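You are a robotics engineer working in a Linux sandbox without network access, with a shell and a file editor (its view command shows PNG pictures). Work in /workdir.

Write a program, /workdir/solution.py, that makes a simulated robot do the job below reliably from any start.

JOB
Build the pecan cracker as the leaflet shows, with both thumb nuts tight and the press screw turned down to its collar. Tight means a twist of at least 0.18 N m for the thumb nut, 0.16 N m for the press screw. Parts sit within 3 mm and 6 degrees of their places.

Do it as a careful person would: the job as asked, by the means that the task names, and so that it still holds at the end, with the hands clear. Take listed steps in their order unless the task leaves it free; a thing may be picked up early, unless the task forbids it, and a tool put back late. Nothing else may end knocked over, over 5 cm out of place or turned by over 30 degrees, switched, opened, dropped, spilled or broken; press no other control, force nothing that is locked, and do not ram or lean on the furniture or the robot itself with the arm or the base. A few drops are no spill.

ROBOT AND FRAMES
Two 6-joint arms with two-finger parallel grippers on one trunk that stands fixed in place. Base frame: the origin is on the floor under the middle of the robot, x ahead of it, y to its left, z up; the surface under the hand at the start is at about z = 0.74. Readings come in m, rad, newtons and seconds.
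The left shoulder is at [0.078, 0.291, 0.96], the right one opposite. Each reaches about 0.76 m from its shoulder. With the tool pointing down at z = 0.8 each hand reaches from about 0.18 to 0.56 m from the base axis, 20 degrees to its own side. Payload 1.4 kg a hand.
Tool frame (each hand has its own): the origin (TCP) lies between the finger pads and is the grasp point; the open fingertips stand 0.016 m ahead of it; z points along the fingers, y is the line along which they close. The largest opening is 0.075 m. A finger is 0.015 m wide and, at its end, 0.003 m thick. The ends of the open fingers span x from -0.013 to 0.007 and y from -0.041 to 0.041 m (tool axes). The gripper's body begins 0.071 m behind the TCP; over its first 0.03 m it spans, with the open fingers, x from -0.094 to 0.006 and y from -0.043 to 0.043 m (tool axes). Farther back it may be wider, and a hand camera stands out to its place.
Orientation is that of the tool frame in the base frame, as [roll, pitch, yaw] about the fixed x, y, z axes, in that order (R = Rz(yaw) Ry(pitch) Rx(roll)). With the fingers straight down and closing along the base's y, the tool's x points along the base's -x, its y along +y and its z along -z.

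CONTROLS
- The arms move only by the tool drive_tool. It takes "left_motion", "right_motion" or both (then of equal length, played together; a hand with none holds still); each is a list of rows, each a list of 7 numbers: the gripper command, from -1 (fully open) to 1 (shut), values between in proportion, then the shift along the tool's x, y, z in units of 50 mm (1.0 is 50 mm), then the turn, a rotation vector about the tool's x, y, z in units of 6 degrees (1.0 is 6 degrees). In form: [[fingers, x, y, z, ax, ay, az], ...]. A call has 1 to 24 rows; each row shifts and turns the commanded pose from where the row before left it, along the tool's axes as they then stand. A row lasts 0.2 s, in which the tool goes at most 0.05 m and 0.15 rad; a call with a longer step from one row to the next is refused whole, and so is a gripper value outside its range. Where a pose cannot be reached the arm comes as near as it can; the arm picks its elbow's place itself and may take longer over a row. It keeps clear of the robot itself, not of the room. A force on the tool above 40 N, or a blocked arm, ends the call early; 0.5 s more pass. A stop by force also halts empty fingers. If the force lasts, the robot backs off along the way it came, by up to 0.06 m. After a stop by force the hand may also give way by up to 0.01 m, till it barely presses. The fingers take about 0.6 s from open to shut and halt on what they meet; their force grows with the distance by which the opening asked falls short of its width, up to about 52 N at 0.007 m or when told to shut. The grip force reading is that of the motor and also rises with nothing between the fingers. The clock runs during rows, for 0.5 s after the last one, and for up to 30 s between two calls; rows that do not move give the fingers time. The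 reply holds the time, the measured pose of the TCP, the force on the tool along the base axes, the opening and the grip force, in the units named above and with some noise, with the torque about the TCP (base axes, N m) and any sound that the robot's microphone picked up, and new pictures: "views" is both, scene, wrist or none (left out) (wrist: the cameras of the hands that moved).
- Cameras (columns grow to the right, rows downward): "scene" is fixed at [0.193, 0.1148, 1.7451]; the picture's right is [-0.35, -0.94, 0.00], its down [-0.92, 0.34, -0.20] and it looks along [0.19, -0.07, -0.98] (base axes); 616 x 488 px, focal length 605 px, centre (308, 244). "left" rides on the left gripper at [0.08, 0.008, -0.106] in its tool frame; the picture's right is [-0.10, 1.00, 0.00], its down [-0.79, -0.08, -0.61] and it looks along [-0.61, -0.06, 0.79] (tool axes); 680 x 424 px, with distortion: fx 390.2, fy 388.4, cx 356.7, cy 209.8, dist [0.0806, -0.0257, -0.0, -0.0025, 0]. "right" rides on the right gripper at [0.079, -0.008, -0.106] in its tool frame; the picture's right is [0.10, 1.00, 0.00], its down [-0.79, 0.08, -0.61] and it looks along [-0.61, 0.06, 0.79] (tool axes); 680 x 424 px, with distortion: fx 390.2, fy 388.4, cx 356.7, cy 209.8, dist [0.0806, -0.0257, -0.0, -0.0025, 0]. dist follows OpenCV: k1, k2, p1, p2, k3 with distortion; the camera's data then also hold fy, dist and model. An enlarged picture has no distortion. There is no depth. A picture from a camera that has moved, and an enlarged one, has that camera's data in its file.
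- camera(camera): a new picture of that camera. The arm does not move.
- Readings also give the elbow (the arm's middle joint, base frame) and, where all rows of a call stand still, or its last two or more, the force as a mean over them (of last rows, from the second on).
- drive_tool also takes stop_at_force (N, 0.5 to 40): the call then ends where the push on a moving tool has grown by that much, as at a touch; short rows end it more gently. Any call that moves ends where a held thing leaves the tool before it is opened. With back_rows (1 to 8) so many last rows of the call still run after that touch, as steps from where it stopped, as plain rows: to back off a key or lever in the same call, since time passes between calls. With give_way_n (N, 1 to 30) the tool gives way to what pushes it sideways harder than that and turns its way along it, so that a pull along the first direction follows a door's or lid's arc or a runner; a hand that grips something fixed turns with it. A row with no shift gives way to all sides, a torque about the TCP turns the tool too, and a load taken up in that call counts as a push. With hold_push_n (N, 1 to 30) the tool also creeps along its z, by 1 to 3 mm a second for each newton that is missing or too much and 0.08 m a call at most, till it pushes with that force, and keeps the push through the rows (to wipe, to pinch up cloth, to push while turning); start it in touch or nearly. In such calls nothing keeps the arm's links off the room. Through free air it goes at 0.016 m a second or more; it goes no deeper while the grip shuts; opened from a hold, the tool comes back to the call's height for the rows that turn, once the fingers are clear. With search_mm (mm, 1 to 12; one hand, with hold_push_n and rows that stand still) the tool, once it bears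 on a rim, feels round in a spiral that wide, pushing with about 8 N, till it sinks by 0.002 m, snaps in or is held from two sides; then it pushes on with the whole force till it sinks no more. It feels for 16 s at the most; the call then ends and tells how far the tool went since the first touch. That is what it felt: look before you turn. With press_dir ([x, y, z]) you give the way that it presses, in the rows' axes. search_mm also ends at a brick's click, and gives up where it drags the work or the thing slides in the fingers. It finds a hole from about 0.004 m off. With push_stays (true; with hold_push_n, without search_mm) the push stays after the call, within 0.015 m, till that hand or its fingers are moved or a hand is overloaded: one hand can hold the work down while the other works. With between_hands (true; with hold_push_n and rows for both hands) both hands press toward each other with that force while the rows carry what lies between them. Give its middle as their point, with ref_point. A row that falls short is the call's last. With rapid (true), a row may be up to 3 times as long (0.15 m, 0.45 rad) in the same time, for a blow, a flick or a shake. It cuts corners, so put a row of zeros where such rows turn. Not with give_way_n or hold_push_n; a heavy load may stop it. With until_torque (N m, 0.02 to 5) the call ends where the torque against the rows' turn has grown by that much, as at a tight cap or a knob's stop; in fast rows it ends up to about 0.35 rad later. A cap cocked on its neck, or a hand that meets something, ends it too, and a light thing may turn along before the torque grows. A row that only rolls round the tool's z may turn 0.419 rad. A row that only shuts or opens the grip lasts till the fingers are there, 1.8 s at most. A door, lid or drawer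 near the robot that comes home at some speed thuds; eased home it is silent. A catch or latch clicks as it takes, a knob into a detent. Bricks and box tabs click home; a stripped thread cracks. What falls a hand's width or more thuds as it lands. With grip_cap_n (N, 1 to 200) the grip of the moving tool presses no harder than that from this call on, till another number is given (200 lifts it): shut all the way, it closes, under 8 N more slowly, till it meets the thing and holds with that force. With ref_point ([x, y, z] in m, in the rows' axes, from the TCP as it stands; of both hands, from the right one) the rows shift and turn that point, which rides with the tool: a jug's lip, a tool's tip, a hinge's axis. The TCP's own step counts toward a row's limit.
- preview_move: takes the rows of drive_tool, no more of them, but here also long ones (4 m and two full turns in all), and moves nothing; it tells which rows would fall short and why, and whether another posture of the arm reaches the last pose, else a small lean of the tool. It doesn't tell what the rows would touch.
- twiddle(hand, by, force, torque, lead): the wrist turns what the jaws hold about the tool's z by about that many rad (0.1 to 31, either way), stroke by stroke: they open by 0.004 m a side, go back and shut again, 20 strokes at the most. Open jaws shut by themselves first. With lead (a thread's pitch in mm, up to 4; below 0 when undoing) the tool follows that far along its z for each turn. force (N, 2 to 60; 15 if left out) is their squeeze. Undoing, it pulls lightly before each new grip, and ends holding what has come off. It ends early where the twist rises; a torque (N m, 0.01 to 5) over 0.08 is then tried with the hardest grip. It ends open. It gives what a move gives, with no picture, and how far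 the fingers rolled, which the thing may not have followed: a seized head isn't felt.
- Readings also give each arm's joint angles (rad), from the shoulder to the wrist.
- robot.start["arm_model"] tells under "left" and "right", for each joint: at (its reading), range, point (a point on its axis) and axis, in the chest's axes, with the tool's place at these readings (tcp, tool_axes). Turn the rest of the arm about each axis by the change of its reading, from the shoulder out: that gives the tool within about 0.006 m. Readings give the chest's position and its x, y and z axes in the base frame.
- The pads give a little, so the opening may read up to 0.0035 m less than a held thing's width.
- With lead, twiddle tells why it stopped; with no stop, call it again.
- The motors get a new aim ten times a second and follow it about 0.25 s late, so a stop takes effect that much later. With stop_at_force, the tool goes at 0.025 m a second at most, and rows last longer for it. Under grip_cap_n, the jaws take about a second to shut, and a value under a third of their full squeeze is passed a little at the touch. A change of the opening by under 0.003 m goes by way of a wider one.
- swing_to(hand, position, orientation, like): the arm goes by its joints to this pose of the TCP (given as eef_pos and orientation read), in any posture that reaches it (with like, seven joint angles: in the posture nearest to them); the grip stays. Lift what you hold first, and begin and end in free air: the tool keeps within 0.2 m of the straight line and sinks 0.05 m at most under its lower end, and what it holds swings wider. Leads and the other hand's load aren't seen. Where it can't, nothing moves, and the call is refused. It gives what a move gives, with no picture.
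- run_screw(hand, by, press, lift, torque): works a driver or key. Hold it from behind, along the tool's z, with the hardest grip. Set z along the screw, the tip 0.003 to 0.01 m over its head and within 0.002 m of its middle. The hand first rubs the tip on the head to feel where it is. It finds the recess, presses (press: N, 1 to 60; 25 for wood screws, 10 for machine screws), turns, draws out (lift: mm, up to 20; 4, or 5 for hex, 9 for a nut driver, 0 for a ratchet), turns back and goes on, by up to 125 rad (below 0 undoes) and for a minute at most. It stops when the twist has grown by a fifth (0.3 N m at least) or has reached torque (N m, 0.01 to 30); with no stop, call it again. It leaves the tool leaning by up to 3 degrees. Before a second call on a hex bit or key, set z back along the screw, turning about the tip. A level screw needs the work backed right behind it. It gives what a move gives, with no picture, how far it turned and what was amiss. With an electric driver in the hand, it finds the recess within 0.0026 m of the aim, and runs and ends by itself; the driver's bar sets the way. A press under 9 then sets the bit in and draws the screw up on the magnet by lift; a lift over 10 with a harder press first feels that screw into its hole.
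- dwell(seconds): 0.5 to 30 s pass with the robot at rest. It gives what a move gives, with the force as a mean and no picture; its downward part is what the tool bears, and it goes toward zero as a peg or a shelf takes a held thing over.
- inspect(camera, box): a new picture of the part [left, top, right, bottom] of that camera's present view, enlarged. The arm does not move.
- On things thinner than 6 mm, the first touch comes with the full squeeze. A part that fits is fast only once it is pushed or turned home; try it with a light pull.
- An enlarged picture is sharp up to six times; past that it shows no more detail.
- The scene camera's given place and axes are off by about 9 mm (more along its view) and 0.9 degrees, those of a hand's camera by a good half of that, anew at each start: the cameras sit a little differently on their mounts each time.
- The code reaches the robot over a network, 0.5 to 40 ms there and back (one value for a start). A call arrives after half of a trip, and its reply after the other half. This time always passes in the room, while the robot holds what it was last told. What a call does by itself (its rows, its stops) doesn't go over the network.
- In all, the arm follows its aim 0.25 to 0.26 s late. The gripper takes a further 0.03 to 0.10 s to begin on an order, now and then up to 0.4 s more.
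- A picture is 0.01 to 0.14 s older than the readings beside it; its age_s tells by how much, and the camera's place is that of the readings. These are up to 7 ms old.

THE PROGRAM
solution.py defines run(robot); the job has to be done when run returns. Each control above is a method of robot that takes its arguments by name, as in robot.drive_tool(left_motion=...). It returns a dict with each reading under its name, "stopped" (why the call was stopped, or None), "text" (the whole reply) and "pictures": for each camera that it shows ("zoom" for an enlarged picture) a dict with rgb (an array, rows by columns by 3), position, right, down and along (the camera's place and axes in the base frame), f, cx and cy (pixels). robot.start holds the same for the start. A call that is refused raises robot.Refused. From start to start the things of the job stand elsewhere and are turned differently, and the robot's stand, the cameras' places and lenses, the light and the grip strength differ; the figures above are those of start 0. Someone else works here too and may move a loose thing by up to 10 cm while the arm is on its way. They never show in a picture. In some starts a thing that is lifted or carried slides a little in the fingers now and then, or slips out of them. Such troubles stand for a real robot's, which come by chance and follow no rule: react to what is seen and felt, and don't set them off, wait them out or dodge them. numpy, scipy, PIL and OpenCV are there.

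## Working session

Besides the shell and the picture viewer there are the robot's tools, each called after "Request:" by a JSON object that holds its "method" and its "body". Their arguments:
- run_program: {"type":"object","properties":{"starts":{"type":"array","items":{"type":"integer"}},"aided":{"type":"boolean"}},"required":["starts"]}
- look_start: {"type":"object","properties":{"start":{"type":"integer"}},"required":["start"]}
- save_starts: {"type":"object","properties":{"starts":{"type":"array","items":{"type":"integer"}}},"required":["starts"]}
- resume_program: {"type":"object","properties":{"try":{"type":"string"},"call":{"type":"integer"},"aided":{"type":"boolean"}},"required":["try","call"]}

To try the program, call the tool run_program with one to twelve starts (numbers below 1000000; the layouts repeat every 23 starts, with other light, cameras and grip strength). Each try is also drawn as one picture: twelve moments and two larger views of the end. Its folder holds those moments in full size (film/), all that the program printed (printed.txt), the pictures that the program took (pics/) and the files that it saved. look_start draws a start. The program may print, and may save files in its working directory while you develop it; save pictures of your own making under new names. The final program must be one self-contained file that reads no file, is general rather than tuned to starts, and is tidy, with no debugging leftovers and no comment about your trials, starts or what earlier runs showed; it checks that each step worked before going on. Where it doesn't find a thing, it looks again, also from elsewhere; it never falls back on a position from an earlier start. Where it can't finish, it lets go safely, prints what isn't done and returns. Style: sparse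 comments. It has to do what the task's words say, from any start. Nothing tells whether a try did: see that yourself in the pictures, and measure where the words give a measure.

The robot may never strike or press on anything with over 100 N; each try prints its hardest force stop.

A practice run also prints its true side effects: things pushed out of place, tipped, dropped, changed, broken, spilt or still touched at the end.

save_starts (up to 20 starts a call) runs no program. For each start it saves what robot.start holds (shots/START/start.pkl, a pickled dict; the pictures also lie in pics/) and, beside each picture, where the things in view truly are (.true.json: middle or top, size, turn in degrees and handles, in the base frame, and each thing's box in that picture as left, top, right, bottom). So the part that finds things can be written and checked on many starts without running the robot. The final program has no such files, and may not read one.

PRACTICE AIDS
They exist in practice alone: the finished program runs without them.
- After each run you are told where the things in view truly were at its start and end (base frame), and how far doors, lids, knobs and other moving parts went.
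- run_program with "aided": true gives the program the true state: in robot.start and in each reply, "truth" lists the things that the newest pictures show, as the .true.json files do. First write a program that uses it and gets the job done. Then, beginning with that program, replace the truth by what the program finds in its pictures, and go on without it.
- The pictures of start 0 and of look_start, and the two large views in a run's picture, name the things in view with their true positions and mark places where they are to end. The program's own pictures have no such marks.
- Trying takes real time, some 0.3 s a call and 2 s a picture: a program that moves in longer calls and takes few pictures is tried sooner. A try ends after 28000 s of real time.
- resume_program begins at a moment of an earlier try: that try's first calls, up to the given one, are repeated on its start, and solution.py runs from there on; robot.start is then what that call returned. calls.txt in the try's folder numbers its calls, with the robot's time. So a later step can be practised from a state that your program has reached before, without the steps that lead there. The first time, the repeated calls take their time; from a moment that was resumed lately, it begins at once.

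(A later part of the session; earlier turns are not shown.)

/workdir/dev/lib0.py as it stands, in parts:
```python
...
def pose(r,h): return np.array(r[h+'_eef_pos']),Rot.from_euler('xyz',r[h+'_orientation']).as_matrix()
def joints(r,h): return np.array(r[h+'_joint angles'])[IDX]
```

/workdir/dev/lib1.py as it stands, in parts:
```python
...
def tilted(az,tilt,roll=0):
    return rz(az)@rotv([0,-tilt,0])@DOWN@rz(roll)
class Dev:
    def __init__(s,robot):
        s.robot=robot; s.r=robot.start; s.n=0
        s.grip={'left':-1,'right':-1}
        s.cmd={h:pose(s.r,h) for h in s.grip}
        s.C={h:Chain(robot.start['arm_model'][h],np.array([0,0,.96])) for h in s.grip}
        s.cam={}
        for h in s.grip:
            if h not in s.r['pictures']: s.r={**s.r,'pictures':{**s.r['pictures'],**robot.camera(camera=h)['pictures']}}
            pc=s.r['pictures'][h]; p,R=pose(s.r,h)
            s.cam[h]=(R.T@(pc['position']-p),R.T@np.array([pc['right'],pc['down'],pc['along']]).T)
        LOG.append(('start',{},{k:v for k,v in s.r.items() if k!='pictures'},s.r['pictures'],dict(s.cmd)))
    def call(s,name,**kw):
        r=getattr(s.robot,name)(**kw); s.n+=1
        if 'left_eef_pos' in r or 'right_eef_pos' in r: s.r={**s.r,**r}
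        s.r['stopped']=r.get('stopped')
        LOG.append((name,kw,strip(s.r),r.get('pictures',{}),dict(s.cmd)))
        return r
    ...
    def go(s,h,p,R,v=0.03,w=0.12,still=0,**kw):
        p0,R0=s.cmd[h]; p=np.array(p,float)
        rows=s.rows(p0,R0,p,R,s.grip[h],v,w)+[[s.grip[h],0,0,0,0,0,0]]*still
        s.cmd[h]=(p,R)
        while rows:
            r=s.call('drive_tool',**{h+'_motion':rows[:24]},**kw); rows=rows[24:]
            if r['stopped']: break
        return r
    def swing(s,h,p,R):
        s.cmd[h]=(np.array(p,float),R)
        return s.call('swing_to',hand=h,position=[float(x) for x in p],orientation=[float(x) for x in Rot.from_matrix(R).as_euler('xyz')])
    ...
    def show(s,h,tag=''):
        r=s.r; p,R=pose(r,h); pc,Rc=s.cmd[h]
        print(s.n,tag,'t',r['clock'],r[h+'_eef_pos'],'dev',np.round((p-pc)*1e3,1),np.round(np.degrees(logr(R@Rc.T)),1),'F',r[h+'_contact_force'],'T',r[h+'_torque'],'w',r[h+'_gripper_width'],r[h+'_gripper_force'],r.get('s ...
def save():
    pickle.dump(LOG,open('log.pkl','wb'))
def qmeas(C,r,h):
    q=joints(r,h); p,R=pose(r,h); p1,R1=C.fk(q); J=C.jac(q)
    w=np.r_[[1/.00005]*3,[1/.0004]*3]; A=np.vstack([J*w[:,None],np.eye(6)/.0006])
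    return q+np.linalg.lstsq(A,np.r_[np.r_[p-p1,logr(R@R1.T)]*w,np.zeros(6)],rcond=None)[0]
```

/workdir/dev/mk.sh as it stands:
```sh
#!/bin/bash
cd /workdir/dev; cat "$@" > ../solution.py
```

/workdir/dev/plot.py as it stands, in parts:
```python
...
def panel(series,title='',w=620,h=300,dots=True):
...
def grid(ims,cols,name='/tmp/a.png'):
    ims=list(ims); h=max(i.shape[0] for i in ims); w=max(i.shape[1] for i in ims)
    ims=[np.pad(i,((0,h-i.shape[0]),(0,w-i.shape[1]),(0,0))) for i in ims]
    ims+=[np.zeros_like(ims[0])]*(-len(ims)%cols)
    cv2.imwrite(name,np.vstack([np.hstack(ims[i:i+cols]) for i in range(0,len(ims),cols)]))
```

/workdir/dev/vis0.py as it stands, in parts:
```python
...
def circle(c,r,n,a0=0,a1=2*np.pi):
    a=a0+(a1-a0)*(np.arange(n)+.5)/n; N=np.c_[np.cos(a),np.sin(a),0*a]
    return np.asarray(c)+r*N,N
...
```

View /tmp/a.png

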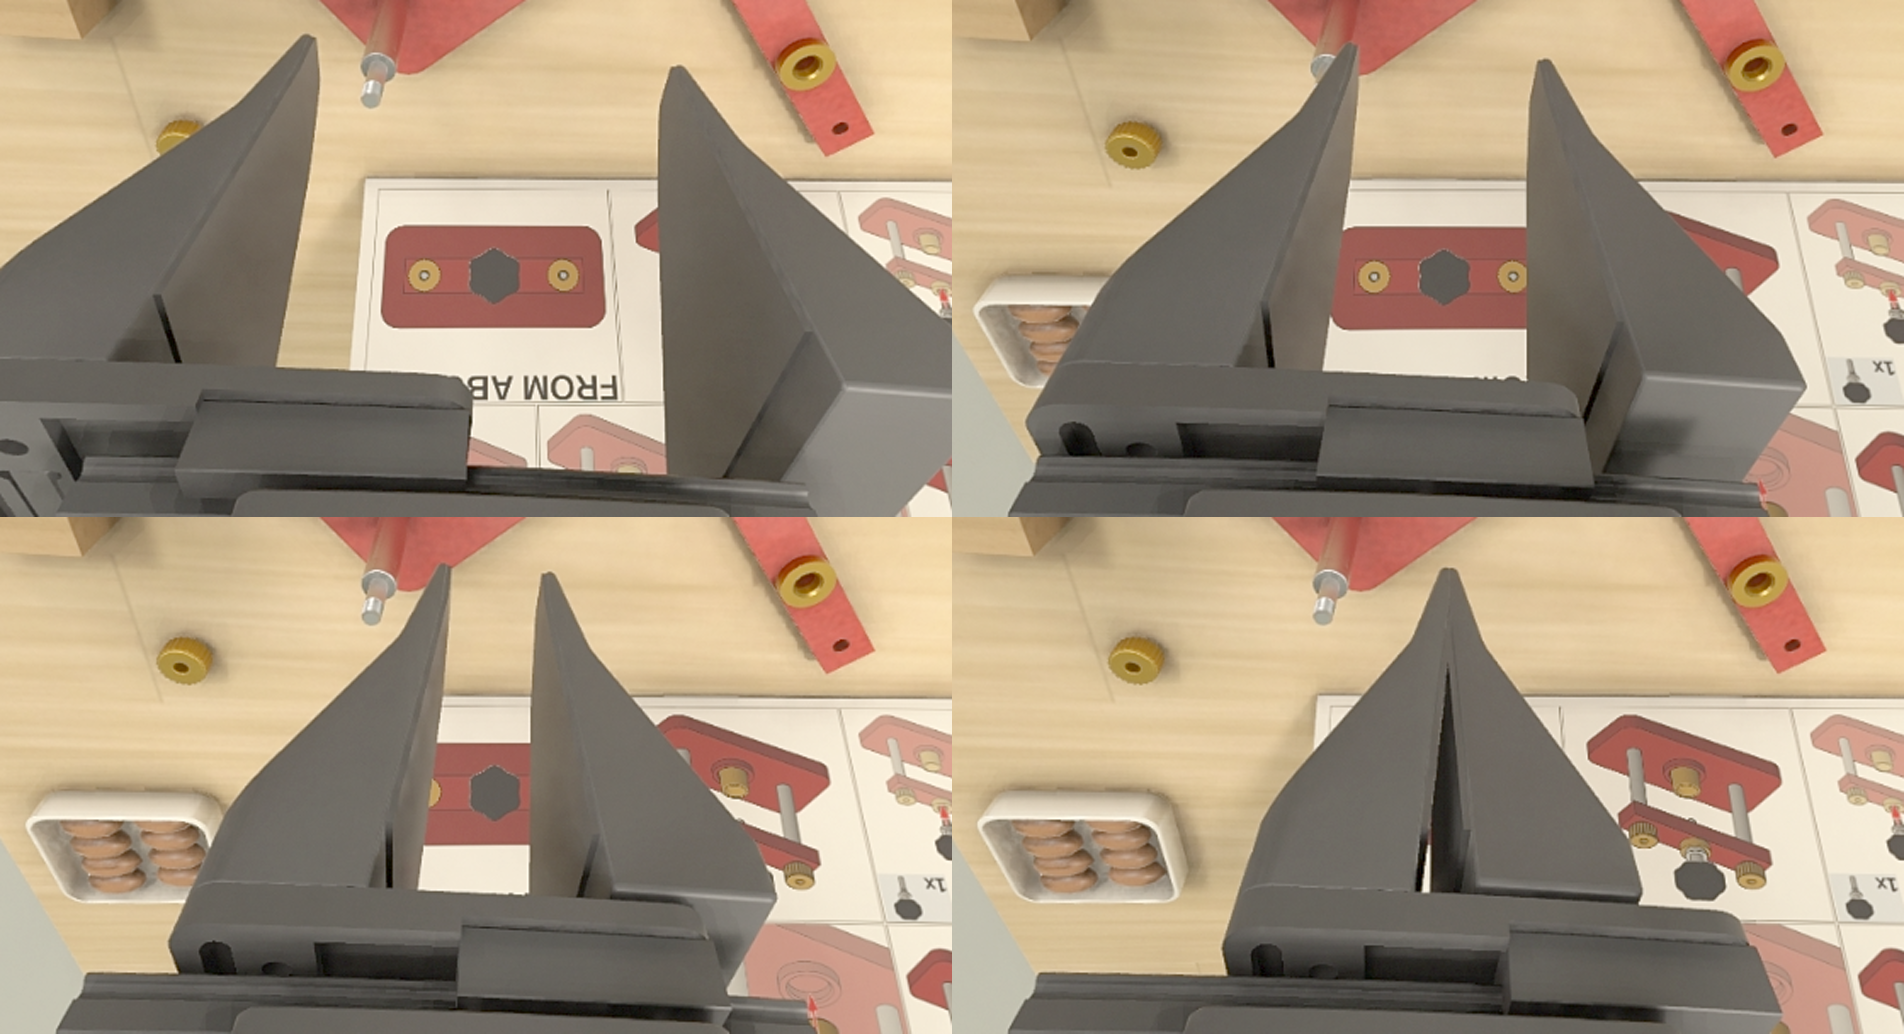

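```bash
cd /workdir/dev; cat > a_math.py <<'E'
"""Builds the pecan cracker: anvil cup, bridge, two thumb nuts, press screw."""
import math

import cv2
import numpy as np
from scipy.spatial.transform import Rotation

rad = np.radians
norm = np.linalg.norm
UP = np.array([0.0, 0.0, 1.0])
DOWN = np.diag([-1.0, 1.0, -1.0])


class Trouble(Exception):
    """A step did not come out as it should."""


# ---------------------------------------------------------------- rigid motions

def rot(v):
    x, y, z = v
    a = math.sqrt(x * x + y * y + z * z)
    K = np.array([[0, -z, y], [z, 0, -x], [-y, x, 0.0]])
    if a < 1e-9:
        return np.eye(3) + K
    return np.eye(3) + math.sin(a) / a * K + (1 - math.cos(a)) / a ** 2 * K @ K


def rotvec(R):
    return Rotation.from_matrix(R).as_rotvec()


def rz(a):
    return rot([0, 0, a])


def rigid(R=np.eye(3), p=(0, 0, 0)):
    T = np.eye(4)
    T[:3, :3], T[:3, 3] = R, p
    return T


def shift(x=0.0, y=0.0, z=0.0):
    return rigid(p=(x, y, z))


def inv(T):
    return rigid(T[:3, :3].T, -T[:3, :3].T @ T[:3, 3])


def apply(T, X):
    return np.asarray(X, float) @ T[:3, :3].T + T[:3, 3]


def twist(x):
    return rigid(rot(x[3:]), x[:3])


def untwist(T):
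    return np.r_[T[:3, 3], rotvec(T[:3, :3])]


def gap(A, B):
    """Shift and turn that lead from pose B to pose A, in the room's axes."""
    return np.r_[A[:3, 3] - B[:3, 3], rotvec(A[:3, :3] @ B[:3, :3].T)]


def wrap(a, period=2 * np.pi):
    return (a + period / 2) % period - period / 2


def yaw_of(T):
    return math.atan2(T[1, 0], T[0, 0])


def tilt_of(T):
    return math.acos(np.clip(T[2, 2], -1, 1))


def hand_axes(heading, pitch=0.0, side=0.0):
    """Fingers down, the camera facing `heading`; pitch swings the fingers that way."""
    return rz(heading) @ rot([0, -pitch, 0]) @ rot([side, 0, 0]) @ DOWN


class Chain:
    """Kinematics of one arm, from the model that the robot gives."""
    JOINTS = [0, 1, 3, 4, 5, 6]

    def __init__(self, model, chest):
        pick = self.JOINTS
        self.at = np.array(model['at'])[pick]
        self.limits = np.array(model['range'])[pick]
        self.points = apply(chest, np.array(model['point'])[pick])
        axes = np.array(model['axis'])[pick] @ chest[:3, :3].T
        self.axes = axes / norm(axes, axis=1, keepdims=True)
        u, _, v = np.linalg.svd(np.array(model['tool_axes']).T)
        self.tool = chest @ rigid(u @ v, model['tcp'])

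    def frames(self, q):
        R, t = np.eye(3), np.zeros(3)
        axes, points = np.empty((6, 3)), np.empty((6, 3))
        for i in range(6):
            axes[i], points[i] = R @ self.axes[i], R @ self.points[i] + t
            R = R @ rot(self.axes[i] * (q[i] - self.at[i]))
            t = points[i] - R @ self.points[i]
        return rigid(R, t) @ self.tool, axes, points

    def fk(self, q):
        return self.frames(q)[0]

    def jacobian(self, q, point=None):
        T, axes, points = self.frames(q)
        return np.vstack([np.cross(axes, (T[:3, 3] if point is None else point) - points).T, axes.T])

    def ik(self, T, margin=0.0):
        """The elbow-up joint angles for a tool pose, or None."""
        foot, R = self.points[0], T[:3, :3]
        wrist = apply(T, [-0.044, 0, -0.24])
        bearing = math.atan2(wrist[1] - foot[1], wrist[0] - foot[0])
        if norm(wrist - foot) > 0.62:
            return None
        rest = self.fk([0, 0.5, 1.5, 1.0, np.pi / 2, 0])
        q = np.array([bearing * self.axes[0, 2], 0.5, 1.5, 1.0, np.pi / 2, 0.0])
        spin = wrap(math.atan2(R[1, 1], R[0, 1]) - math.atan2(rest[1, 1], rest[0, 1]) - bearing)
        q[5] = -spin * self.axes[0, 2]
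        scale = np.array([1, 1, 1, 0.2, 0.2, 0.2])
        for _ in range(25):
            now, axes, points = self.frames(q)
            e = gap(T, now) * scale
            if norm(e) < 1e-6:
                inside = (q > self.limits[:, 0] + margin) & (q < self.limits[:, 1] - margin)
                return q if inside.all() else None
            J = np.vstack([np.cross(axes, now[:3, 3] - points).T, 0.2 * axes.T])
            step = np.linalg.solve(J.T @ J + 1e-6 * np.eye(6), J.T @ e)
            q = q + step * min(1.0, 0.4 / np.abs(step).max())
            q[2] = max(q[2], 0.3)
        return None

E
cat > t12.py <<'E'
exec(open('a_math.py').read()); import pickle,time
np.set_printoptions(precision=4,suppress=True)
d=pickle.load(open('../shots/0/start.pkl','rb')); rng=np.random.default_rng(0)
for h in ('left','right'):
    C=Chain(d['arm_model'][h],shift(0,0,.96)); bad=0; t=time.time(); n=0
    for k in range(400):
        q=np.array([rng.uniform(-1,1.3),rng.uniform(-.3,1.3),rng.uniform(.4,2.4),rng.uniform(0,1.5),rng.uniform(1.1,2),rng.uniform(-2,2)])
        T=C.fk(q)
        if T[2,2]>-.6: continue
        n+=1; q2=C.ik(T)
        if q2 is None or np.abs(q2-q).max()>1e-3: bad+=1; print(q,q2)
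    print(h,bad,n,(time.time()-t)/n)
    print([ (a,C.frames([0,.5,a,1,1.57,0])[2][3]-C.points[1]) for a in (.1,.24,.4)])
    print([np.linalg.norm(C.frames([0,.5,a,1,1.57,0])[2][3]-C.frames([0,.5,a,1,1.57,0])[2][1]) for a in (.1,.24,.3,.4,.6)])
    T,ax,pt=C.frames([0,.5,1.5,1,np.pi/2,0]); print(apply(inv(T),pt[3:]))
E
python3 t12.py
```

```text
left 0 239 0.004829453623943249
[(0.1, array([0.2175, 0.0088, 0.4678])), (0.24, array([0.2496, 0.0088, 0.4531])), (0.4, array([0.2833, 0.0088, 0.431 ]))]
[np.float64(0.514998009853412), np.float64(0.5162630136284575), np.float64(0.5160314043878741), np.float64(0.5146142321217706), np.float64(0.507929878582897)]
[[-0.0439 -0.0001 -0.2403]
 [-0.0835 -0.     -0.1663]
 [-0.0439 -0.0001 -0.131 ]]
right 0 258 0.005714590235273967
[(0.1, array([ 0.2211, -0.0141,  0.4677])), (0.24, array([ 0.2532, -0.0141,  0.453 ])), (0.4, array([ 0.2869, -0.0141,  0.4309]))]
[np.float64(0.5148965044752609), np.float64(0.5161642258075158), np.float64(0.5159339293675813), np.float64(0.5145191382792559), np.float64(0.5078402492488245)]
[[-0.044   0.     -0.2403]
 [-0.0835 -0.     -0.1663]
 [-0.044  -0.     -0.131 ]]
```

```bash
cd /workdir/dev; python3 - <<'E'
s=open('a_math.py').read()
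i=s.index('    def ik(self')
s=s[:i]+'''    def ik(self, T, margin=0.0):
        """The elbow-up joint angles for a tool pose, or None."""
        tool, axes, points = self.square
        foot = points[0]
        wrist = apply(T, self.wrist) - foot
        bearing = math.atan2(wrist[1], wrist[0])
        R = rz(-bearing) @ T[:3, :3] @ tool[:3, :3].T
        pitch, side, spin = math.atan2(-R[2, 0], R[0, 0]), math.asin(np.clip(R[1, 0], -1, 1)), math.atan2(-R[1, 2], R[1, 1])
        shoulder, elbow, knuckle, middle = (complex(p[0] - foot[0], p[2] - foot[2])
                                            for p in (*points[1:4], apply(tool, self.wrist)))
        upper, fore = elbow - shoulder, knuckle - elbow
        span = complex(norm(wrist[:2]), wrist[2]) - (middle - knuckle) * np.exp(-1j * pitch) - shoulder
        bend = (abs(span) ** 2 + abs(upper) ** 2 - abs(fore) ** 2) / (2 * abs(span) * abs(upper))
        if abs(bend) > 0.998:
            return None
        first = span / abs(span) * abs(upper) * np.exp(1j * math.acos(bend))
        a, b = -np.angle(first / upper), -np.angle((span - first) / fore)
        turns = [bearing * axes[0, 2], a, b - a, wrap(pitch - b), side * axes[4, 2], spin * axes[5, 0]]
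        q = self.SQUARE + turns
        inside = (q > self.limits[:, 0] + margin) & (q < self.limits[:, 1] - margin)
        return q if inside.all() else None

'''
s=s.replace("""    JOINTS = [0, 1, 3, 4, 5, 6]
""","""    JOINTS = [0, 1, 3, 4, 5, 6]
    SQUARE = np.array([0, 0, np.pi / 2, 0, np.pi / 2, 0])
""").replace("""model['tcp'])
""","""model['tcp'])
        self.square = tool, axes, points = self.frames(self.SQUARE)
        self.wrist = apply(inv(tool), points[5] + axes[5] * (axes[5] @ (points[4] - points[5])))
""")
open('a_math.py','w').write(s)
E
sed -i 's/>1e-3: bad/>2e-3: bad/' t12.py; echo "    print(np.abs([gap(C.fk(C.ik(T)),T) for T in [rigid(hand_axes(a),[.3,0,.8]) for a in (-1,0,1)]]).max(0)*1e3)" >> t12.py; python3 t12.py | grep -v "^\[("
```

```text
left 0 239 0.0009895458381046311
[np.float64(0.514998009853412), np.float64(0.5162630136284575), np.float64(0.5160314043878741), np.float64(0.5146142321217706), np.float64(0.507929878582897)]
[[-0.0439 -0.0001 -0.2403]
 [-0.0835 -0.     -0.1663]
 [-0.0439 -0.0001 -0.131 ]]
[0.0438 0.039  0.0009 0.0228 0.0249 0.031 ]
right 0 258 0.0007600322250247925
[np.float64(0.5148965044752609), np.float64(0.5161642258075158), np.float64(0.5159339293675813), np.float64(0.5145191382792559), np.float64(0.5078402492488245)]
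[[-0.044   0.     -0.2403]
 [-0.0835 -0.     -0.1663]
 [-0.044  -0.     -0.131 ]]
[0.0299 0.0146 0.0013 0.0387 0.0867 0.0015]
```

```bash
cd /workdir/dev; cat > e5.py <<'E'
def run(robot):
    D=Dev(robot); rad=np.radians; h='left'; C=D.C[h]; out=[]; rng=np.random.default_rng(0)
    f=rad([.42,1.5,.8,.68,.68,.68]); bias=rad([0,.35,.1,0,0,0])
    try:
        D.go('right',[0.2,-0.45,0.97],DOWN)
        p=np.array([.36,.05,.90]); R=tilted(-.7,0)
        D.go(h,p,R,still=3); q0=C.ik(p,R,joints(D.r,h))[0]
        def meas(): return qmeas(C,D.r,h)
        def path(qs,still=0):
            rows=[]
            for q in qs:
                a=C.fk(q); rows+=D.rows(*D.cmd[h],*a,-1,v=.045,w=.14); D.cmd[h]=a
            D.call('drive_tool',left_motion=(rows+[[-1,0,0,0,0,0,0]]*still))
        for k in range(280):
            mode=k%4; q=meas(); dq=rad(rng.uniform(-.8,.8,6))-.25*(q-q0); dq*=rng.random(6)<.65
            s=np.sign(dq); g=q+dq+s*f-bias; mid=q+dq-bias
            if mode==0: path([g],1)
            if mode==1: path([g+.35*s*f,g],1)
            if mode==2: path([g,g,g,g,mid])
            if mode==3: path([q-bias+.7*s*f]+[g+.3*s*f*(-1)**i for i in range(4)]+[g-.3*s*f])
            out.append((mode,np.degrees(dq),np.degrees(meas()-q)))
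        D.show(h,'before')
        D.swing(h,*D.cmd[h]); D.show(h,'swing')
        def anchor(tag):
            p,R=pose(D.r,h); qa=meas(); D.cmd[h]=(p,R); m=[]
            for sg in (1,-1):
                path([qa+sg*rad(3)*np.array([1,1,-1,1,1,1])*a for a in (.3,.6,1)],2); m.append(meas())
            path([qa])
            print(tag,'anchor - measured',np.round(np.degrees((m[0]+m[1])/2-qa-bias),2))
        D.swing(h,p,R); anchor('after swing')
        D.swing(h,p,R); D.go(h,p+[.02,0,0],R); anchor('after plain')
    finally: save(); pickle.dump(out,open('out.pkl','wb'))
E
./mk.sh lib0.py lib1.py e5.py
```

```text
(no output)
```

Request:
{"method": "run_program", "body": {"starts": [3], "aided": true}}

```text
start 3: the program ran to its end; ended at 393 s after 292 calls; force stops 0; side effects: none; picture: runs/008_start3/film.png
truly, at the start (base frame, m): cracker base middle [0.376, -0.011, 0.798], turned -49.0 degrees; anvil cup middle [0.201, 0.083, 0.753], turned 128.0 degrees; cracker bridge middle [0.443, 0.168, 0.752], turned -139.0 degrees; thumb nut middle [0.526, -0.187, 0.748], turned -115.0 degrees; thumb nut middle [0.205, -0.056, 0.748], turned 88.0 degrees; press screw middle [0.217, -0.194, 0.777], turned 120.0 degrees; oak block middle [0.405, -0.24, 0.76], turned -90.0 degrees; cracker leaflet middle [0.639, 0.132, 0.873], turned -87.0 degrees
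truly, at the end (base frame, m): cracker base middle [0.376, -0.011, 0.798], turned -49.0 degrees; anvil cup middle [0.201, 0.083, 0.753], turned 128.0 degrees; cracker bridge middle [0.443, 0.168, 0.752], turned -139.0 degrees; thumb nut middle [0.526, -0.187, 0.748], turned -115.0 degrees; thumb nut middle [0.205, -0.056, 0.748], turned 88.0 degrees; press screw middle [0.217, -0.194, 0.777], turned 120.0 degrees; cracker leaflet middle [0.639, 0.132, 0.873], turned -87.0 degrees; oak block middle [0.405, -0.24, 0.76], turned -90.0 degrees; whole pecan middle [0.668, -0.229, 0.755], turned -4.0 degrees; whole pecan middle [0.689, -0.231, 0.754], turned 2.0 degrees
282 before t 382.0 [0.3702, 0.0586, 0.91] dev [-1.7 -0.4 -9.8] [ 0.5  1.4 -0.6] F [2.3, -2.2, -0.5] T [-0.06, 0.04, -0.08] w 0.0749 0.0 
283 swing t 382.8 [0.3701, 0.0584, 0.9101] dev [-1.8 -0.6 -9.7] [ 0.5  1.4 -0.5] F [1.3, -0.5, -2.1] T [-0.05, 0.01, -0.08] w 0.0749 0.1 
after swing anchor - measured [ 0.35  0.4   0.41 -0.63 -0.25  0.2 ]
after plain anchor - measured [-0.2   1.78 -2.05  2.03  0.79 -0.65]
```

```bash
cd /workdir/dev; cat > t13.py <<'E'
from lib0 import *; from plot import *; import glob
o=pickle.load(open(sorted(glob.glob('../runs/*/out.pkl'))[-1],'rb')); ims=[]
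for m in range(4):
    A=np.array([x[1] for x in o if x[0]==m]); B=np.array([x[2] for x in o if x[0]==m])
    print(m,'err moving',[round(np.std((B-A)[A[:,j]!=0,j]),2) for j in range(6)],'short',[round(np.mean(((A-B)*np.sign(A))[A[:,j]!=0,j]),2) for j in range(6)],'idle',[round(np.std(B[A[:,j]==0,j]),2) for j in range(6)])
    ims+=[panel([(A[:,j],B[:,j],0),([-1,1],[-1,1])],f'm{m} j{j}',300,220) for j in range(6)]
grid(ims,6)
E
python3 t13.py | sed 's/np.float64//g'
```

```text
0 err moving [(0.12), (0.24), (0.35), (0.23), (0.13), (0.15)] short [(0.01), (0.06), (0.07), (-0.01), (0.01), (0.05)] idle [(0.08), (0.07), (0.07), (0.05), (0.06), (0.06)]
1 err moving [(0.15), (0.25), (0.32), (0.22), (0.15), (0.16)] short [(-0.05), (-0.15), (-0.01), (-0.07), (-0.08), (-0.08)] idle [(0.08), (0.08), (0.09), (0.07), (0.08), (0.06)]
2 err moving [(0.1), (0.22), (0.32), (0.24), (0.12), (0.14)] short [(0.08), (0.12), (0.15), (-0.01), (0.09), (0.04)] idle [(0.07), (0.07), (0.07), (0.07), (0.08), (0.07)]
3 err moving [(0.11), (0.18), (0.26), (0.23), (0.09), (0.12)] short [(-0.02), (-0.05), (-0.01), (-0.1), (-0.01), (-0.03)] idle [(0.07), (0.05), (0.07), (0.08), (0.06), (0.03)]
```

View /tmp/a.png

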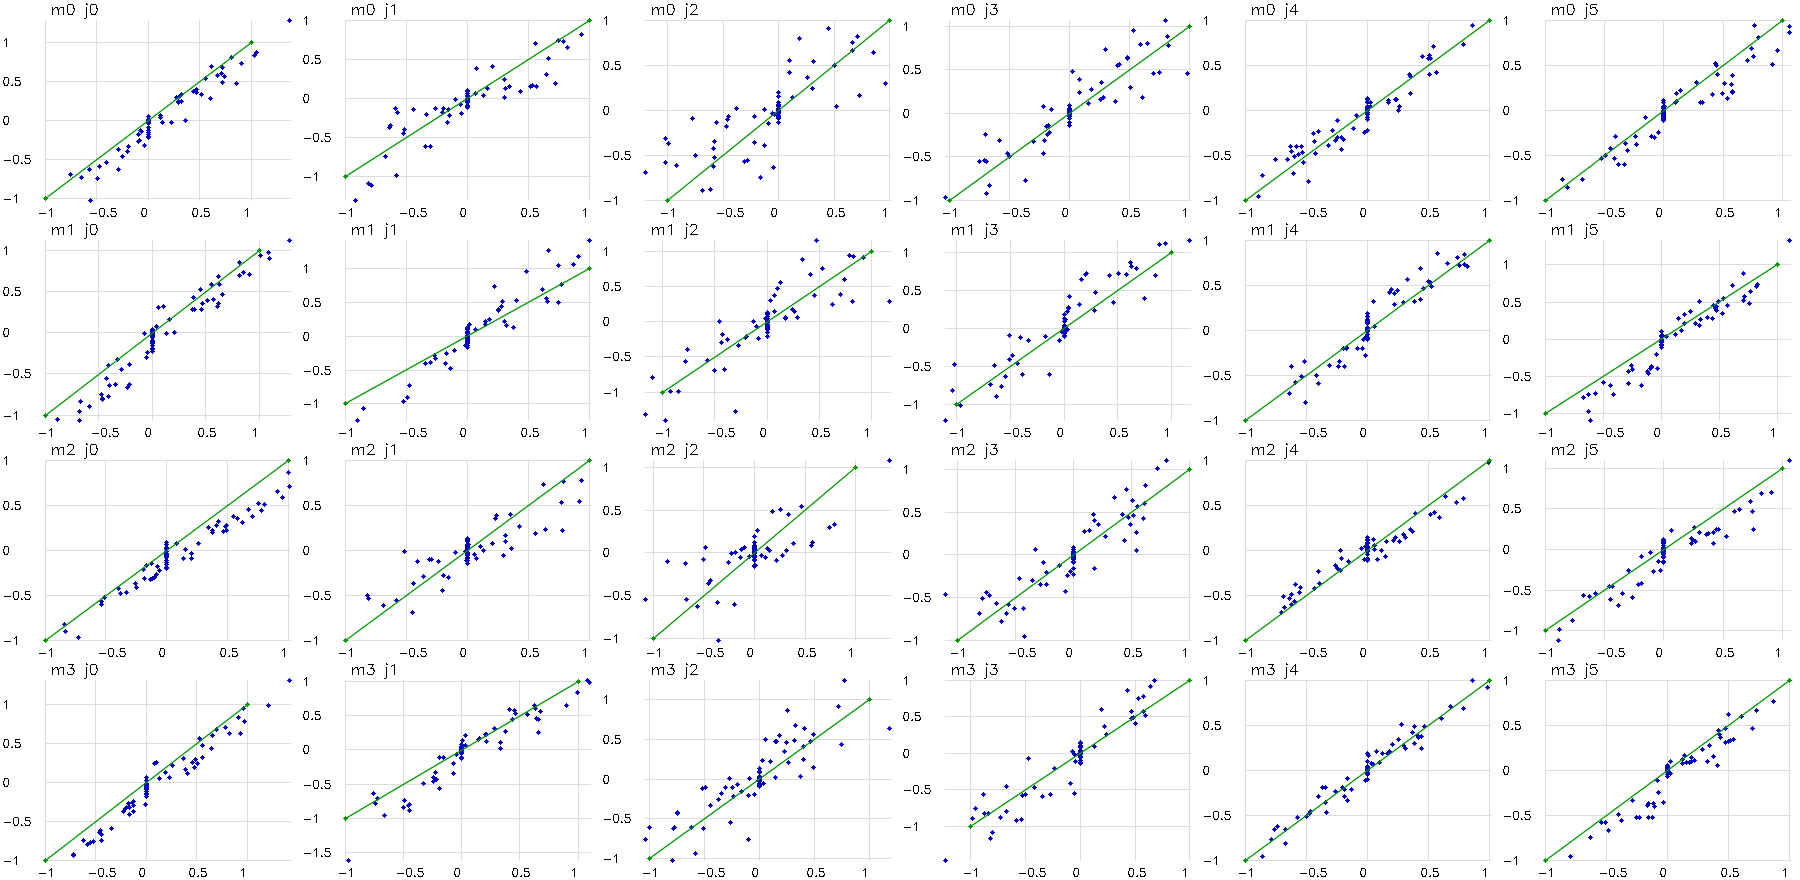

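```bash
cd /workdir/dev; cat > b_view.py <<'E'

# ---------------------------------------------------------------- pictures

RED, WARM, YELLOW, LIGHT, ANY = range(5)


def tints(rgb):
    """Three hues that do not change in shadow, and the brightness."""
    r, g, b = rgb[..., 0], rgb[..., 1], rgb[..., 2]
    total = r + g + b + 15
    return np.stack([(r - g) / total, (r - b) / total, (g - b) / total, 0.25 * np.log(total)], -1)


def disc(n):
    return cv2.getStructuringElement(cv2.MORPH_ELLIPSE, (n, n))


def grow(mask, n):
    return cv2.dilate(mask.astype(np.uint8), disc(n)) > 0


class View:
    """One picture with its lens; `stated` is the camera's pose as the robot reads it."""

    def __init__(self, picture):
        self.img = picture['rgb'].astype(np.float32)
        self.h, self.w = self.img.shape[:2]
        self.f = np.array([picture['f'], picture.get('fy', picture['f'])])
        self.c = np.array([picture['cx'], picture['cy']]) - 0.5
        self.dist = np.array(picture.get('dist', np.zeros(5)), float)
        u, _, v = np.linalg.svd(np.array([picture['right'], picture['down'], picture['along']]).T)
        self.stated = rigid(u @ v, picture['position'])
        self.hidden = np.zeros((self.h, self.w), bool)

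    def project(self, X):
        X = np.asarray(X, float)
        z = np.maximum(X[..., 2], 1e-3)
        x, y = X[..., 0] / z, X[..., 1] / z
        k1, k2, p1, p2, _ = self.dist
        r = np.minimum(x * x + y * y, 1.8)
        k = 1 + k1 * r + k2 * r * r
        return np.stack([x * k + 2 * p1 * x * y + p2 * (r + 2 * x * x),
                         y * k + p1 * (r + 2 * y * y) + 2 * p2 * x * y], -1) * self.f + self.c

    def rays(self, uv):
        uv = np.asarray(uv, float)
        X = np.concatenate([(uv - self.c) / self.f, np.ones(uv.shape[:-1] + (1,))], -1)
        for _ in range(6):
            X[..., :2] += (uv - self.project(X)) / self.f
        return X

    def inside(self, uv, border=3):
        return np.all((uv >= border) & (uv <= np.array([self.w, self.h]) - 1 - border), -1)

    def open_at(self, uv):
        i = np.clip(np.round(uv).astype(int), 0, [self.w - 1, self.h - 1])
        return self.inside(uv) & ~self.hidden[i[..., 1], i[..., 0]]

    def sample(self, uv, img=None):
        uv = uv.astype(np.float32)
        return cv2.remap(self.img if img is None else img, uv[..., 0], uv[..., 1],
                         cv2.INTER_LINEAR, borderMode=cv2.BORDER_REPLICATE)


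# ---------------------------------------------------------------- shapes of the parts

def arc(centre, r, n, start=0.0, end=2 * np.pi):
    a = start + (end - start) * (np.arange(n) + 0.5) / n
    out = np.c_[np.cos(a), np.sin(a), np.zeros(n)]
    return np.asarray(centre) + np.reshape(r, (-1, 1)) * out, out


def segment(a, b, n):
    return np.asarray(a) + np.outer((np.arange(n) + 0.5) / n, np.subtract(b, a))


class Outline:
    """Points on the edges that a shape shows to an eye, with the colour step to expect outward."""

    def __init__(self, eye, fine):
        self.eye, self.fine, self.rows = eye, fine, []

    def add(self, X, out, along, kind, sign, weight=1.0, side=0):
        X = np.asarray(X, float)
        out = np.broadcast_to(out, X.shape)
        facing = np.sum((self.eye - X) * out, 1) - 0.005
        rows = np.c_[X, out, np.broadcast_to(along, X.shape), np.tile([kind, sign, weight], (len(X), 1))]
        self.rows.append(rows[side * facing >= 0])

    def level(self, X, out, *how, **more):
        self.add(X, out, np.cross(UP, out), *how, **more)

    def ring(self, centre, r, n, *how, **more):
        self.level(*arc(centre, r, n), *how, **more)

    def flanks(self, centre, r, z0, z1, n, *how):
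        d = self.eye[:2] - centre[:2]
        if norm(d) > 2 * r:
            for s in (-1, 1):
                out = rz(math.atan2(d[1], d[0]) + s * math.acos(r / norm(d)))[:, 0]
                foot = np.r_[centre[:2], 0] + r * out
                self.add(segment(foot + z0 * UP, foot + z1 * UP, n), out, UP, *how)

    def rectangle(self, a, b, corner, z, n, *how, **more):
        for s in (-1, 1):
            self.level(segment([corner - a, s * b, z], [a - corner, s * b, z], n), [0, s, 0], *how, **more)
            self.level(segment([s * a, corner - b, z], [s * a, b - corner, z], max(6, int(n * b / a))),
                       [s, 0, 0], *how, **more)
        for k, (sx, sy) in enumerate([(1, 1), (-1, 1), (-1, -1), (1, -1)] if corner else []):
            self.level(*arc([sx * (a - corner), sy * (b - corner), z], corner, 6, k * np.pi / 2, (k + 1) * np.pi / 2),
                       *how, **more)


def crosses(X, eye, solid, pad):
    """Which lines from X to the eye pass through an upright can (x, r, z0, z1) or box (a, b, z0, z1)."""
    form, p, q, z0, z1 = solid
    d = eye - X
    d = np.where(np.abs(d) < 1e-7, 1e-7, d)
    low, high = np.array([-p - pad, -q - pad, z0 - pad]), np.array([p + pad, q + pad, z1 + pad])
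    axes = slice(0, 3) if form == 'box' else slice(2, 3)
    ta, tb = ((low - X) / d)[:, axes], ((high - X) / d)[:, axes]
    t0, t1 = np.maximum(np.minimum(ta, tb).max(1), 0), np.minimum(np.maximum(ta, tb).min(1), 1)
    if form == 'box':
        return t1 > t0
    o = X[:, :2] - [p, 0]
    t = np.clip(-np.sum(o * d[:, :2], 1) / np.sum(d[:, :2] ** 2, 1), t0, t1)
    return (t1 > t0) & (norm(o + t[:, None] * d[:, :2], axis=1) < q + pad)


class Base:
    name, radius, height = 'base', 0.1, 0.117
    PLATE, POST, SHOULDER = 0.018, 0.06, 0.0905
    solids = [('box', 0.09, 0.04, 0, 0.016)] + [
        solid for x in (-POST, POST) for solid in (('can', x, 0.0075, 0.018, 0.0905), ('can', x, 0.004, 0.09, 0.1165))]

    @staticmethod
    def outline(o):
        o.rectangle(0.0945, 0.0435, 0.016, 0.0161, 36, RED, -1, side=-1)
        for x in (-Base.POST, Base.POST):
            c = np.array([x, 0, 0])
            o.ring(c + Base.SHOULDER * UP, 0.0074, 24, WARM, 1)
            o.flanks(c, 0.0038, 0.107, 0.115, 6, WARM, 1)
            o.ring(c + Base.height * UP, 0.003, 14, WARM, 1, side=-1)
            if o.fine:
                o.flanks(c, 0.0074, 0.025, 0.087, 12, ANY, 0, 0.5)
                o.ring(c + 0.0182 * UP, 0.0074, 14, ANY, 0, 0.5, side=1)
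        if o.fine:
            o.ring(0.025 * UP, 0.021, 48, LIGHT, -1, 0.7)
            o.ring(0.025 * UP, 0.0159, 40, LIGHT, 1, 0.7)


G = dict(cr=.014, ch=.0252, ci=.0118, cz=.026, cb=.001, bl=.077, bw=.015, bh=.016, hr=.0045, ur=.014, uz=.024, ui=.008,
         nr=.0136, nz=.0155, nf=.0122, nh=.017, ni=.0045, nb=.003,
         kr=.022, ka=.0015, kz=.072, kb=.058, sr=.005, sz=.027, lr=.011, lz=.04)


class Cup:
    name, radius, height = 'anvil cup', 0.014, 0.026
    solids = [('can', 0, 0.014, 0, 0.0255)]

    @staticmethod
    def outline(o):
        o.ring(G['ch'] * UP, G['cr'], 48, YELLOW, -1, side=-1)
        o.ring(G['cb'] * UP, G['cr'], 48, YELLOW, -1, side=1)
        o.flanks(np.zeros(3), G['cr'], 0.002, 0.024, 10, YELLOW, -1)
        if o.fine:
            o.ring(G['cz'] * UP, G['ci'], 40, ANY, 0, 0.7)


class Bridge:
    name, radius, height = 'bridge', 0.078, 0.024
    BAR = 0.016
    solids = [('box', 0.077, 0.015, 0, BAR), ('can', 0, 0.014, BAR, 0.024)]

    @staticmethod
    def outline(o):
        o.rectangle(G['bl'], G['bw'], 0, G['bh'], 36, RED, -1, side=-1)
        o.ring(G['uz'] * UP, G['ur'], 36, YELLOW, -1, side=-1)
        for x in (-Base.POST, Base.POST):
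            o.ring([x, 0, G['bh']], G['hr'], 20, LIGHT, 1)
        if o.fine:
            o.rectangle(G['bl'], G['bw'], 0, G['bh'], 36, ANY, 0, 0.7, side=1)
            o.ring(G['uz'] * UP, G['ur'], 36, ANY, 0, side=1)
            o.ring(G['uz'] * UP, G['ui'], 28, ANY, 0, 0.7)


class Nut:
    name, radius, height = 'thumb nut', 0.014, 0.017
    solids = [('can', 0, 0.0136, 0.003, 0.0165)]

    @staticmethod
    def outline(o):
        o.ring(G['nz'] * UP, G['nr'], 48, YELLOW, -1, 0.6, side=-1)
        o.ring(G['nb'] * UP, G['nr'], 48, YELLOW, -1, 0.6, side=1)
        o.flanks(np.zeros(3), G['nr'], 0.004, 0.015, 6, YELLOW, -1, 0.6)
        o.ring(G['nh'] * UP, G['ni'], 28, LIGHT, 1)
        if o.fine:
            o.ring(G['nh'] * UP, G['nf'], 48, ANY, 0)


class Screw:
    name, radius, height = 'press screw', 0.0235, 0.075
    solids = [('can', 0, 0.02, 0.058, 0.072), ('can', 0, 0.011, 0.038, 0.058), ('can', 0, 0.005, 0, 0.038)]

    @staticmethod
    def outline(o):
        a = 2 * np.pi * (np.arange(72) + 0.5) / 72
        r, slope = G['kr'] + G['ka'] * np.cos(6 * a), -6 * G['ka'] * np.sin(6 * a)
        for z, side in ((G['kz'], -1), (G['kb'], 1)):
            X, out = arc(z * UP, r, 72)
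            out = out * r[:, None] - np.cross(UP, out) * slope[:, None]
            o.level(X, out / norm(out, axis=1, keepdims=True), LIGHT, 1, side=side)
        if o.fine:
            o.flanks(np.zeros(3), G['sr'], 0.002, G['sz'], 10, ANY, 0, 0.7)


class Edges:
    """The visible edge points of some placed shapes, as seen from `eye`, in their common frame."""

    def __init__(self, shapes, eye, fine, blockers=()):
        rows = []
        for i, (shape, pose) in enumerate(shapes):
            o = Outline(apply(inv(pose), eye), fine)
            shape.outline(o)
            r = np.vstack(o.rows)
            r[:, :3], r[:, 3:6], r[:, 6:9] = apply(pose, r[:, :3]), r[:, 3:6] @ pose[:3, :3].T, r[:, 6:9] @ pose[:3, :3].T
            for k, (other, where) in enumerate([*shapes, *blockers]):
                back = inv(where)
                for solid in other.solids:
                    r = r[~crosses(apply(back, r[:, :3]), apply(back, eye), solid, 0.001 if k >= len(shapes) else -0.0005)]
            rows.append(np.c_[r, np.full(len(r), i)])
        r = np.vstack(rows)
        self.X, self.out, self.along = r[:, :3], r[:, 3:6], r[:, 6:9]
        self.kind, self.sign, self.weight, self.owner = r[:, 9].astype(int), r[:, 10], r[:, 11], r[:, 12].astype(int)

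    def in_picture(self, view, M):
        P, R = apply(M, self.X), M[:3, :3]
        uv = view.project(P)
        t = view.project(P + 1e-4 * self.along @ R.T) - uv
        t /= norm(t, axis=1, keepdims=True) + 1e-12
        n = np.c_[t[:, 1], -t[:, 0]]
        n *= np.sign(np.sum(n * (view.project(P + 1e-4 * self.out @ R.T) - uv), 1))[:, None]
        return uv, n, t, view.open_at(uv) & (P[:, 2] > 0.02)

    def seek(self, view, uv, n, t, reach):
        """How far along each normal the picture's edge lies, and how strong it is."""
        step = max(0.5, reach / 14)
        k, g = int(np.ceil(reach / step)), max(1, round(1 / step))
        s = np.arange(-k - g, k + g + 1) * step
        line = uv[:, None] + s[None, :, None] * n[:, None]
        c = sum(view.sample(line + a * t[:, None]) for a in (-1.5, 0, 1.5)) / 3
        F, s, i = tints(c), s[g:-g], np.arange(len(uv))
        sharp = norm(c[:, 2 * g:] - c[:, :-2 * g], axis=2) / (c.sum(2).mean(1, keepdims=True) + 15)
        signed = (F[:, 2 * g:] - F[:, :-2 * g])[i, :, np.minimum(self.kind, LIGHT)] * self.sign[:, None]
        v = np.where((self.kind == ANY)[:, None], sharp, signed)
        peak = np.zeros(v.shape, bool)
        peak[:, 1:-1] = (v[:, 1:-1] >= v[:, :-2]) & (v[:, 1:-1] > v[:, 2:])
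        j = np.clip(np.argmax(np.where(peak, v * np.exp(-(s / reach) ** 2), 0), 1), 1, len(s) - 2)
        a, b, c = v[i, j - 1], v[i, j], v[i, j + 1]
        off = s[j] + step * np.clip(0.5 * (a - c) / np.minimum(a - 2 * b + c, -1e-9), -0.5, 0.5)
        return off, np.where(peak[i, j], b, 0)


class Fit:
    """Lays the shapes' edges on a picture. M is their pose in the camera's frame."""

    def __init__(self, view, M, shapes, spread, reaches=(10, 6, 4, 3, 2, 2), blockers=(), prior=None):
        prior = M if prior is None else prior
        stiff = np.diag(1 / np.square(spread))
        for reach in reaches:
            near = [(shape, inv(M) @ pose) for shape, pose in blockers]
            edges = Edges(shapes, inv(M)[:3, 3], reach <= 3, near)
            if len(edges.X) < 6:
                self.M, self.score, self.seen, self.info = M, 0.0, 0, np.zeros((6, 6))
                return
            uv, n, t, ok = edges.in_picture(view, M)
            off, strength = edges.seek(view, uv, n, t, reach)
            found, target = ok & (strength > 0.012), uv + off[:, None] * n
            trust, c = found * edges.weight * np.clip(strength / 0.04, 0, 1), max(0.5, reach / 4)
            for power in (1, 1, 2, 2):
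                P = apply(M, edges.X)
                uv = view.project(P)
                miss = np.sum((target - uv) * n, 1)
                pull = np.stack([np.sum((view.project(P + 1e-5 * a) - uv) * n, 1) / 1e-5 for a in M[:3, :3].T], 1)
                J = np.c_[pull, np.cross(edges.X, pull)]
                w = trust / (1 + (miss / c) ** 2) ** power / (2 * c) ** 2
                self.info = J.T @ (J * w[:, None])
                M = M @ twist(np.linalg.solve(self.info + stiff, J.T @ (w * miss) - stiff @ untwist(inv(prior) @ M)))
        self.M, self.edges, self.uv, self.ok, self.hit = M, edges, uv, ok, found & (np.abs(miss) < 1)
        self.miss, self.n, self.w = miss, n, w
        self.seen = int(ok.sum())
        self.score = self.hit.sum() / max(self.seen, 1)


def slide(view, M, shapes, span, blockers=(), blur=2):
    """Slides the shapes over the picture to where their edges fit best."""
    if not hasattr(view, 'slopes'):
        F = cv2.GaussianBlur(tints(view.img), (0, 0), blur)
        view.slopes = [np.pad(cv2.Sobel(F, -1, *d, scale=blur / 8) * ~view.hidden[..., None], ((1, 1), (1, 1), (0, 0)))
                       for d in ((1, 0), (0, 1))]
    edges = Edges(shapes, inv(M)[:3, 3], False, [(shape, inv(M) @ pose) for shape, pose in blockers])
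    if len(edges.X) < 6:
        return M, 0.0
    uv, n, _, _ = edges.in_picture(view, M)
    steps = np.arange(-span, span + 1, blur)
    moves = np.stack(np.meshgrid(steps, steps), -1).reshape(-1, 1, 2)
    at = np.clip(np.round(uv).astype(int) + moves + 1, 0, [view.w + 1, view.h + 1])
    gx, gy = (g[at[..., 1], at[..., 0], edges.kind] for g in view.slopes)
    score = np.clip((gx * n[:, 0] + gy * n[:, 1]) * edges.sign, 0, 0.04) @ edges.weight / (0.04 * edges.weight.sum())
    best, middle = np.argmax(score), uv.mean(0)
    a, b = view.rays(np.array([middle, middle + moves[best, 0]]))
    return rigid(rot(np.cross(a, b) / norm(a) / norm(b))) @ M, score[best]


def finger_mask(view):
    """The gripper's own pixels: dark, grey and joined to the picture's lower edge."""
    img = cv2.GaussianBlur(view.img, (0, 0), 1)
    F = tints(img)
    dark = (img.max(2) < 110) & (F[..., RED] < 0.1) & (F[..., WARM] < 0.14)
    _, labels = cv2.connectedComponents(cv2.morphologyEx(dark.astype(np.uint8), cv2.MORPH_OPEN, disc(3)))
    return grow(np.isin(labels, [k for k in np.unique(labels[-3:]) if k]), 7)

E
cat > dbg.py <<'E'
import pickle, glob, time
np.set_printoptions(precision=4, suppress=True, linewidth=170)
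def overlay(v,fit,scale=1,im=None):
    if im is None: im=cv2.resize(v.img.astype(np.uint8),None,fx=scale,fy=scale,interpolation=cv2.INTER_CUBIC)[...,::-1].copy()
    if fit is None or not fit.seen: return im
    for u,ok,g in zip(fit.uv,fit.ok,fit.hit):
        if ok: cv2.circle(im,tuple(np.round(((u+.5)*scale-.5)*8).astype(int)),8,(0,255,0) if g else (255,80,0),-1,cv2.LINE_AA,3)
    return im
def load(*names):
    for n in names: exec(open('/workdir/dev/'+n+'.py').read(),globals())
E
cat > t14.py <<'E'
for n in ('a_math','b_view','dbg'): exec(open(n+'.py').read())
from plot import *
L=pickle.load(open('../runs/004_start0/log.pkl','rb'))
P=lambda x,y,a: rigid(rz(rad(a)),[x,y,.74])
ims=[]
for i,sh,B in ((5,Nut,P(.29,-.171,0)),(42,Nut,P(.29,-.171,0)),(9,Screw,P(.28,-.006,147)),(13,Screw,P(.28,-.006,147)),(34,Bridge,P(.448,.326,106)),(38,Cup,P(.337,.141,0))):
    v0=View(list(L[i-1][3].values())[0]); v0.hidden=finger_mask(v0); v=View(L[i][3]['zoom']); S=[(sh,np.eye(4))]
    M=inv(v0.stated)@B; M,sc=slide(v0,M,S,50)
    f=Fit(v0,M,S,[.01,.01,.01,.03,.03,.1]); f=Fit(v,f.M,S,[.01,.01,.01,.03,.03,.1],(6,4,3,3)); print(sc,f.score,gap(v0.stated@f.M,B))
    ims.append(overlay(v,f))
grid(ims,3)
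E
python3 t14.py
```

```text
0.9716594328502239 0.47794117647058826 [-0.0001  0.007  -0.0032  0.0289  0.0152  0.0039]
0.991356877667144 0.7142857142857143 [-0.0061 -0.0045  0.0063 -0.0236 -0.0223 -0.0218]
0.6902799664046003 0.30434782608695654 [-0.0001  0.0129  0.0062  0.0544 -0.0376  0.0562]
0.48956434958698 0.18055555555555555 [-0.0006  0.0084  0.0019  0.0391  0.0008  0.0299]
0.7955472789454306 0.7351351351351352 [-0.0106 -0.0038  0.0017  0.0257  0.0084  0.0208]
0.9632787019786477 0.6111111111111112 [-0.0095  0.0008  0.0022  0.0248  0.0156 -0.0167]
```

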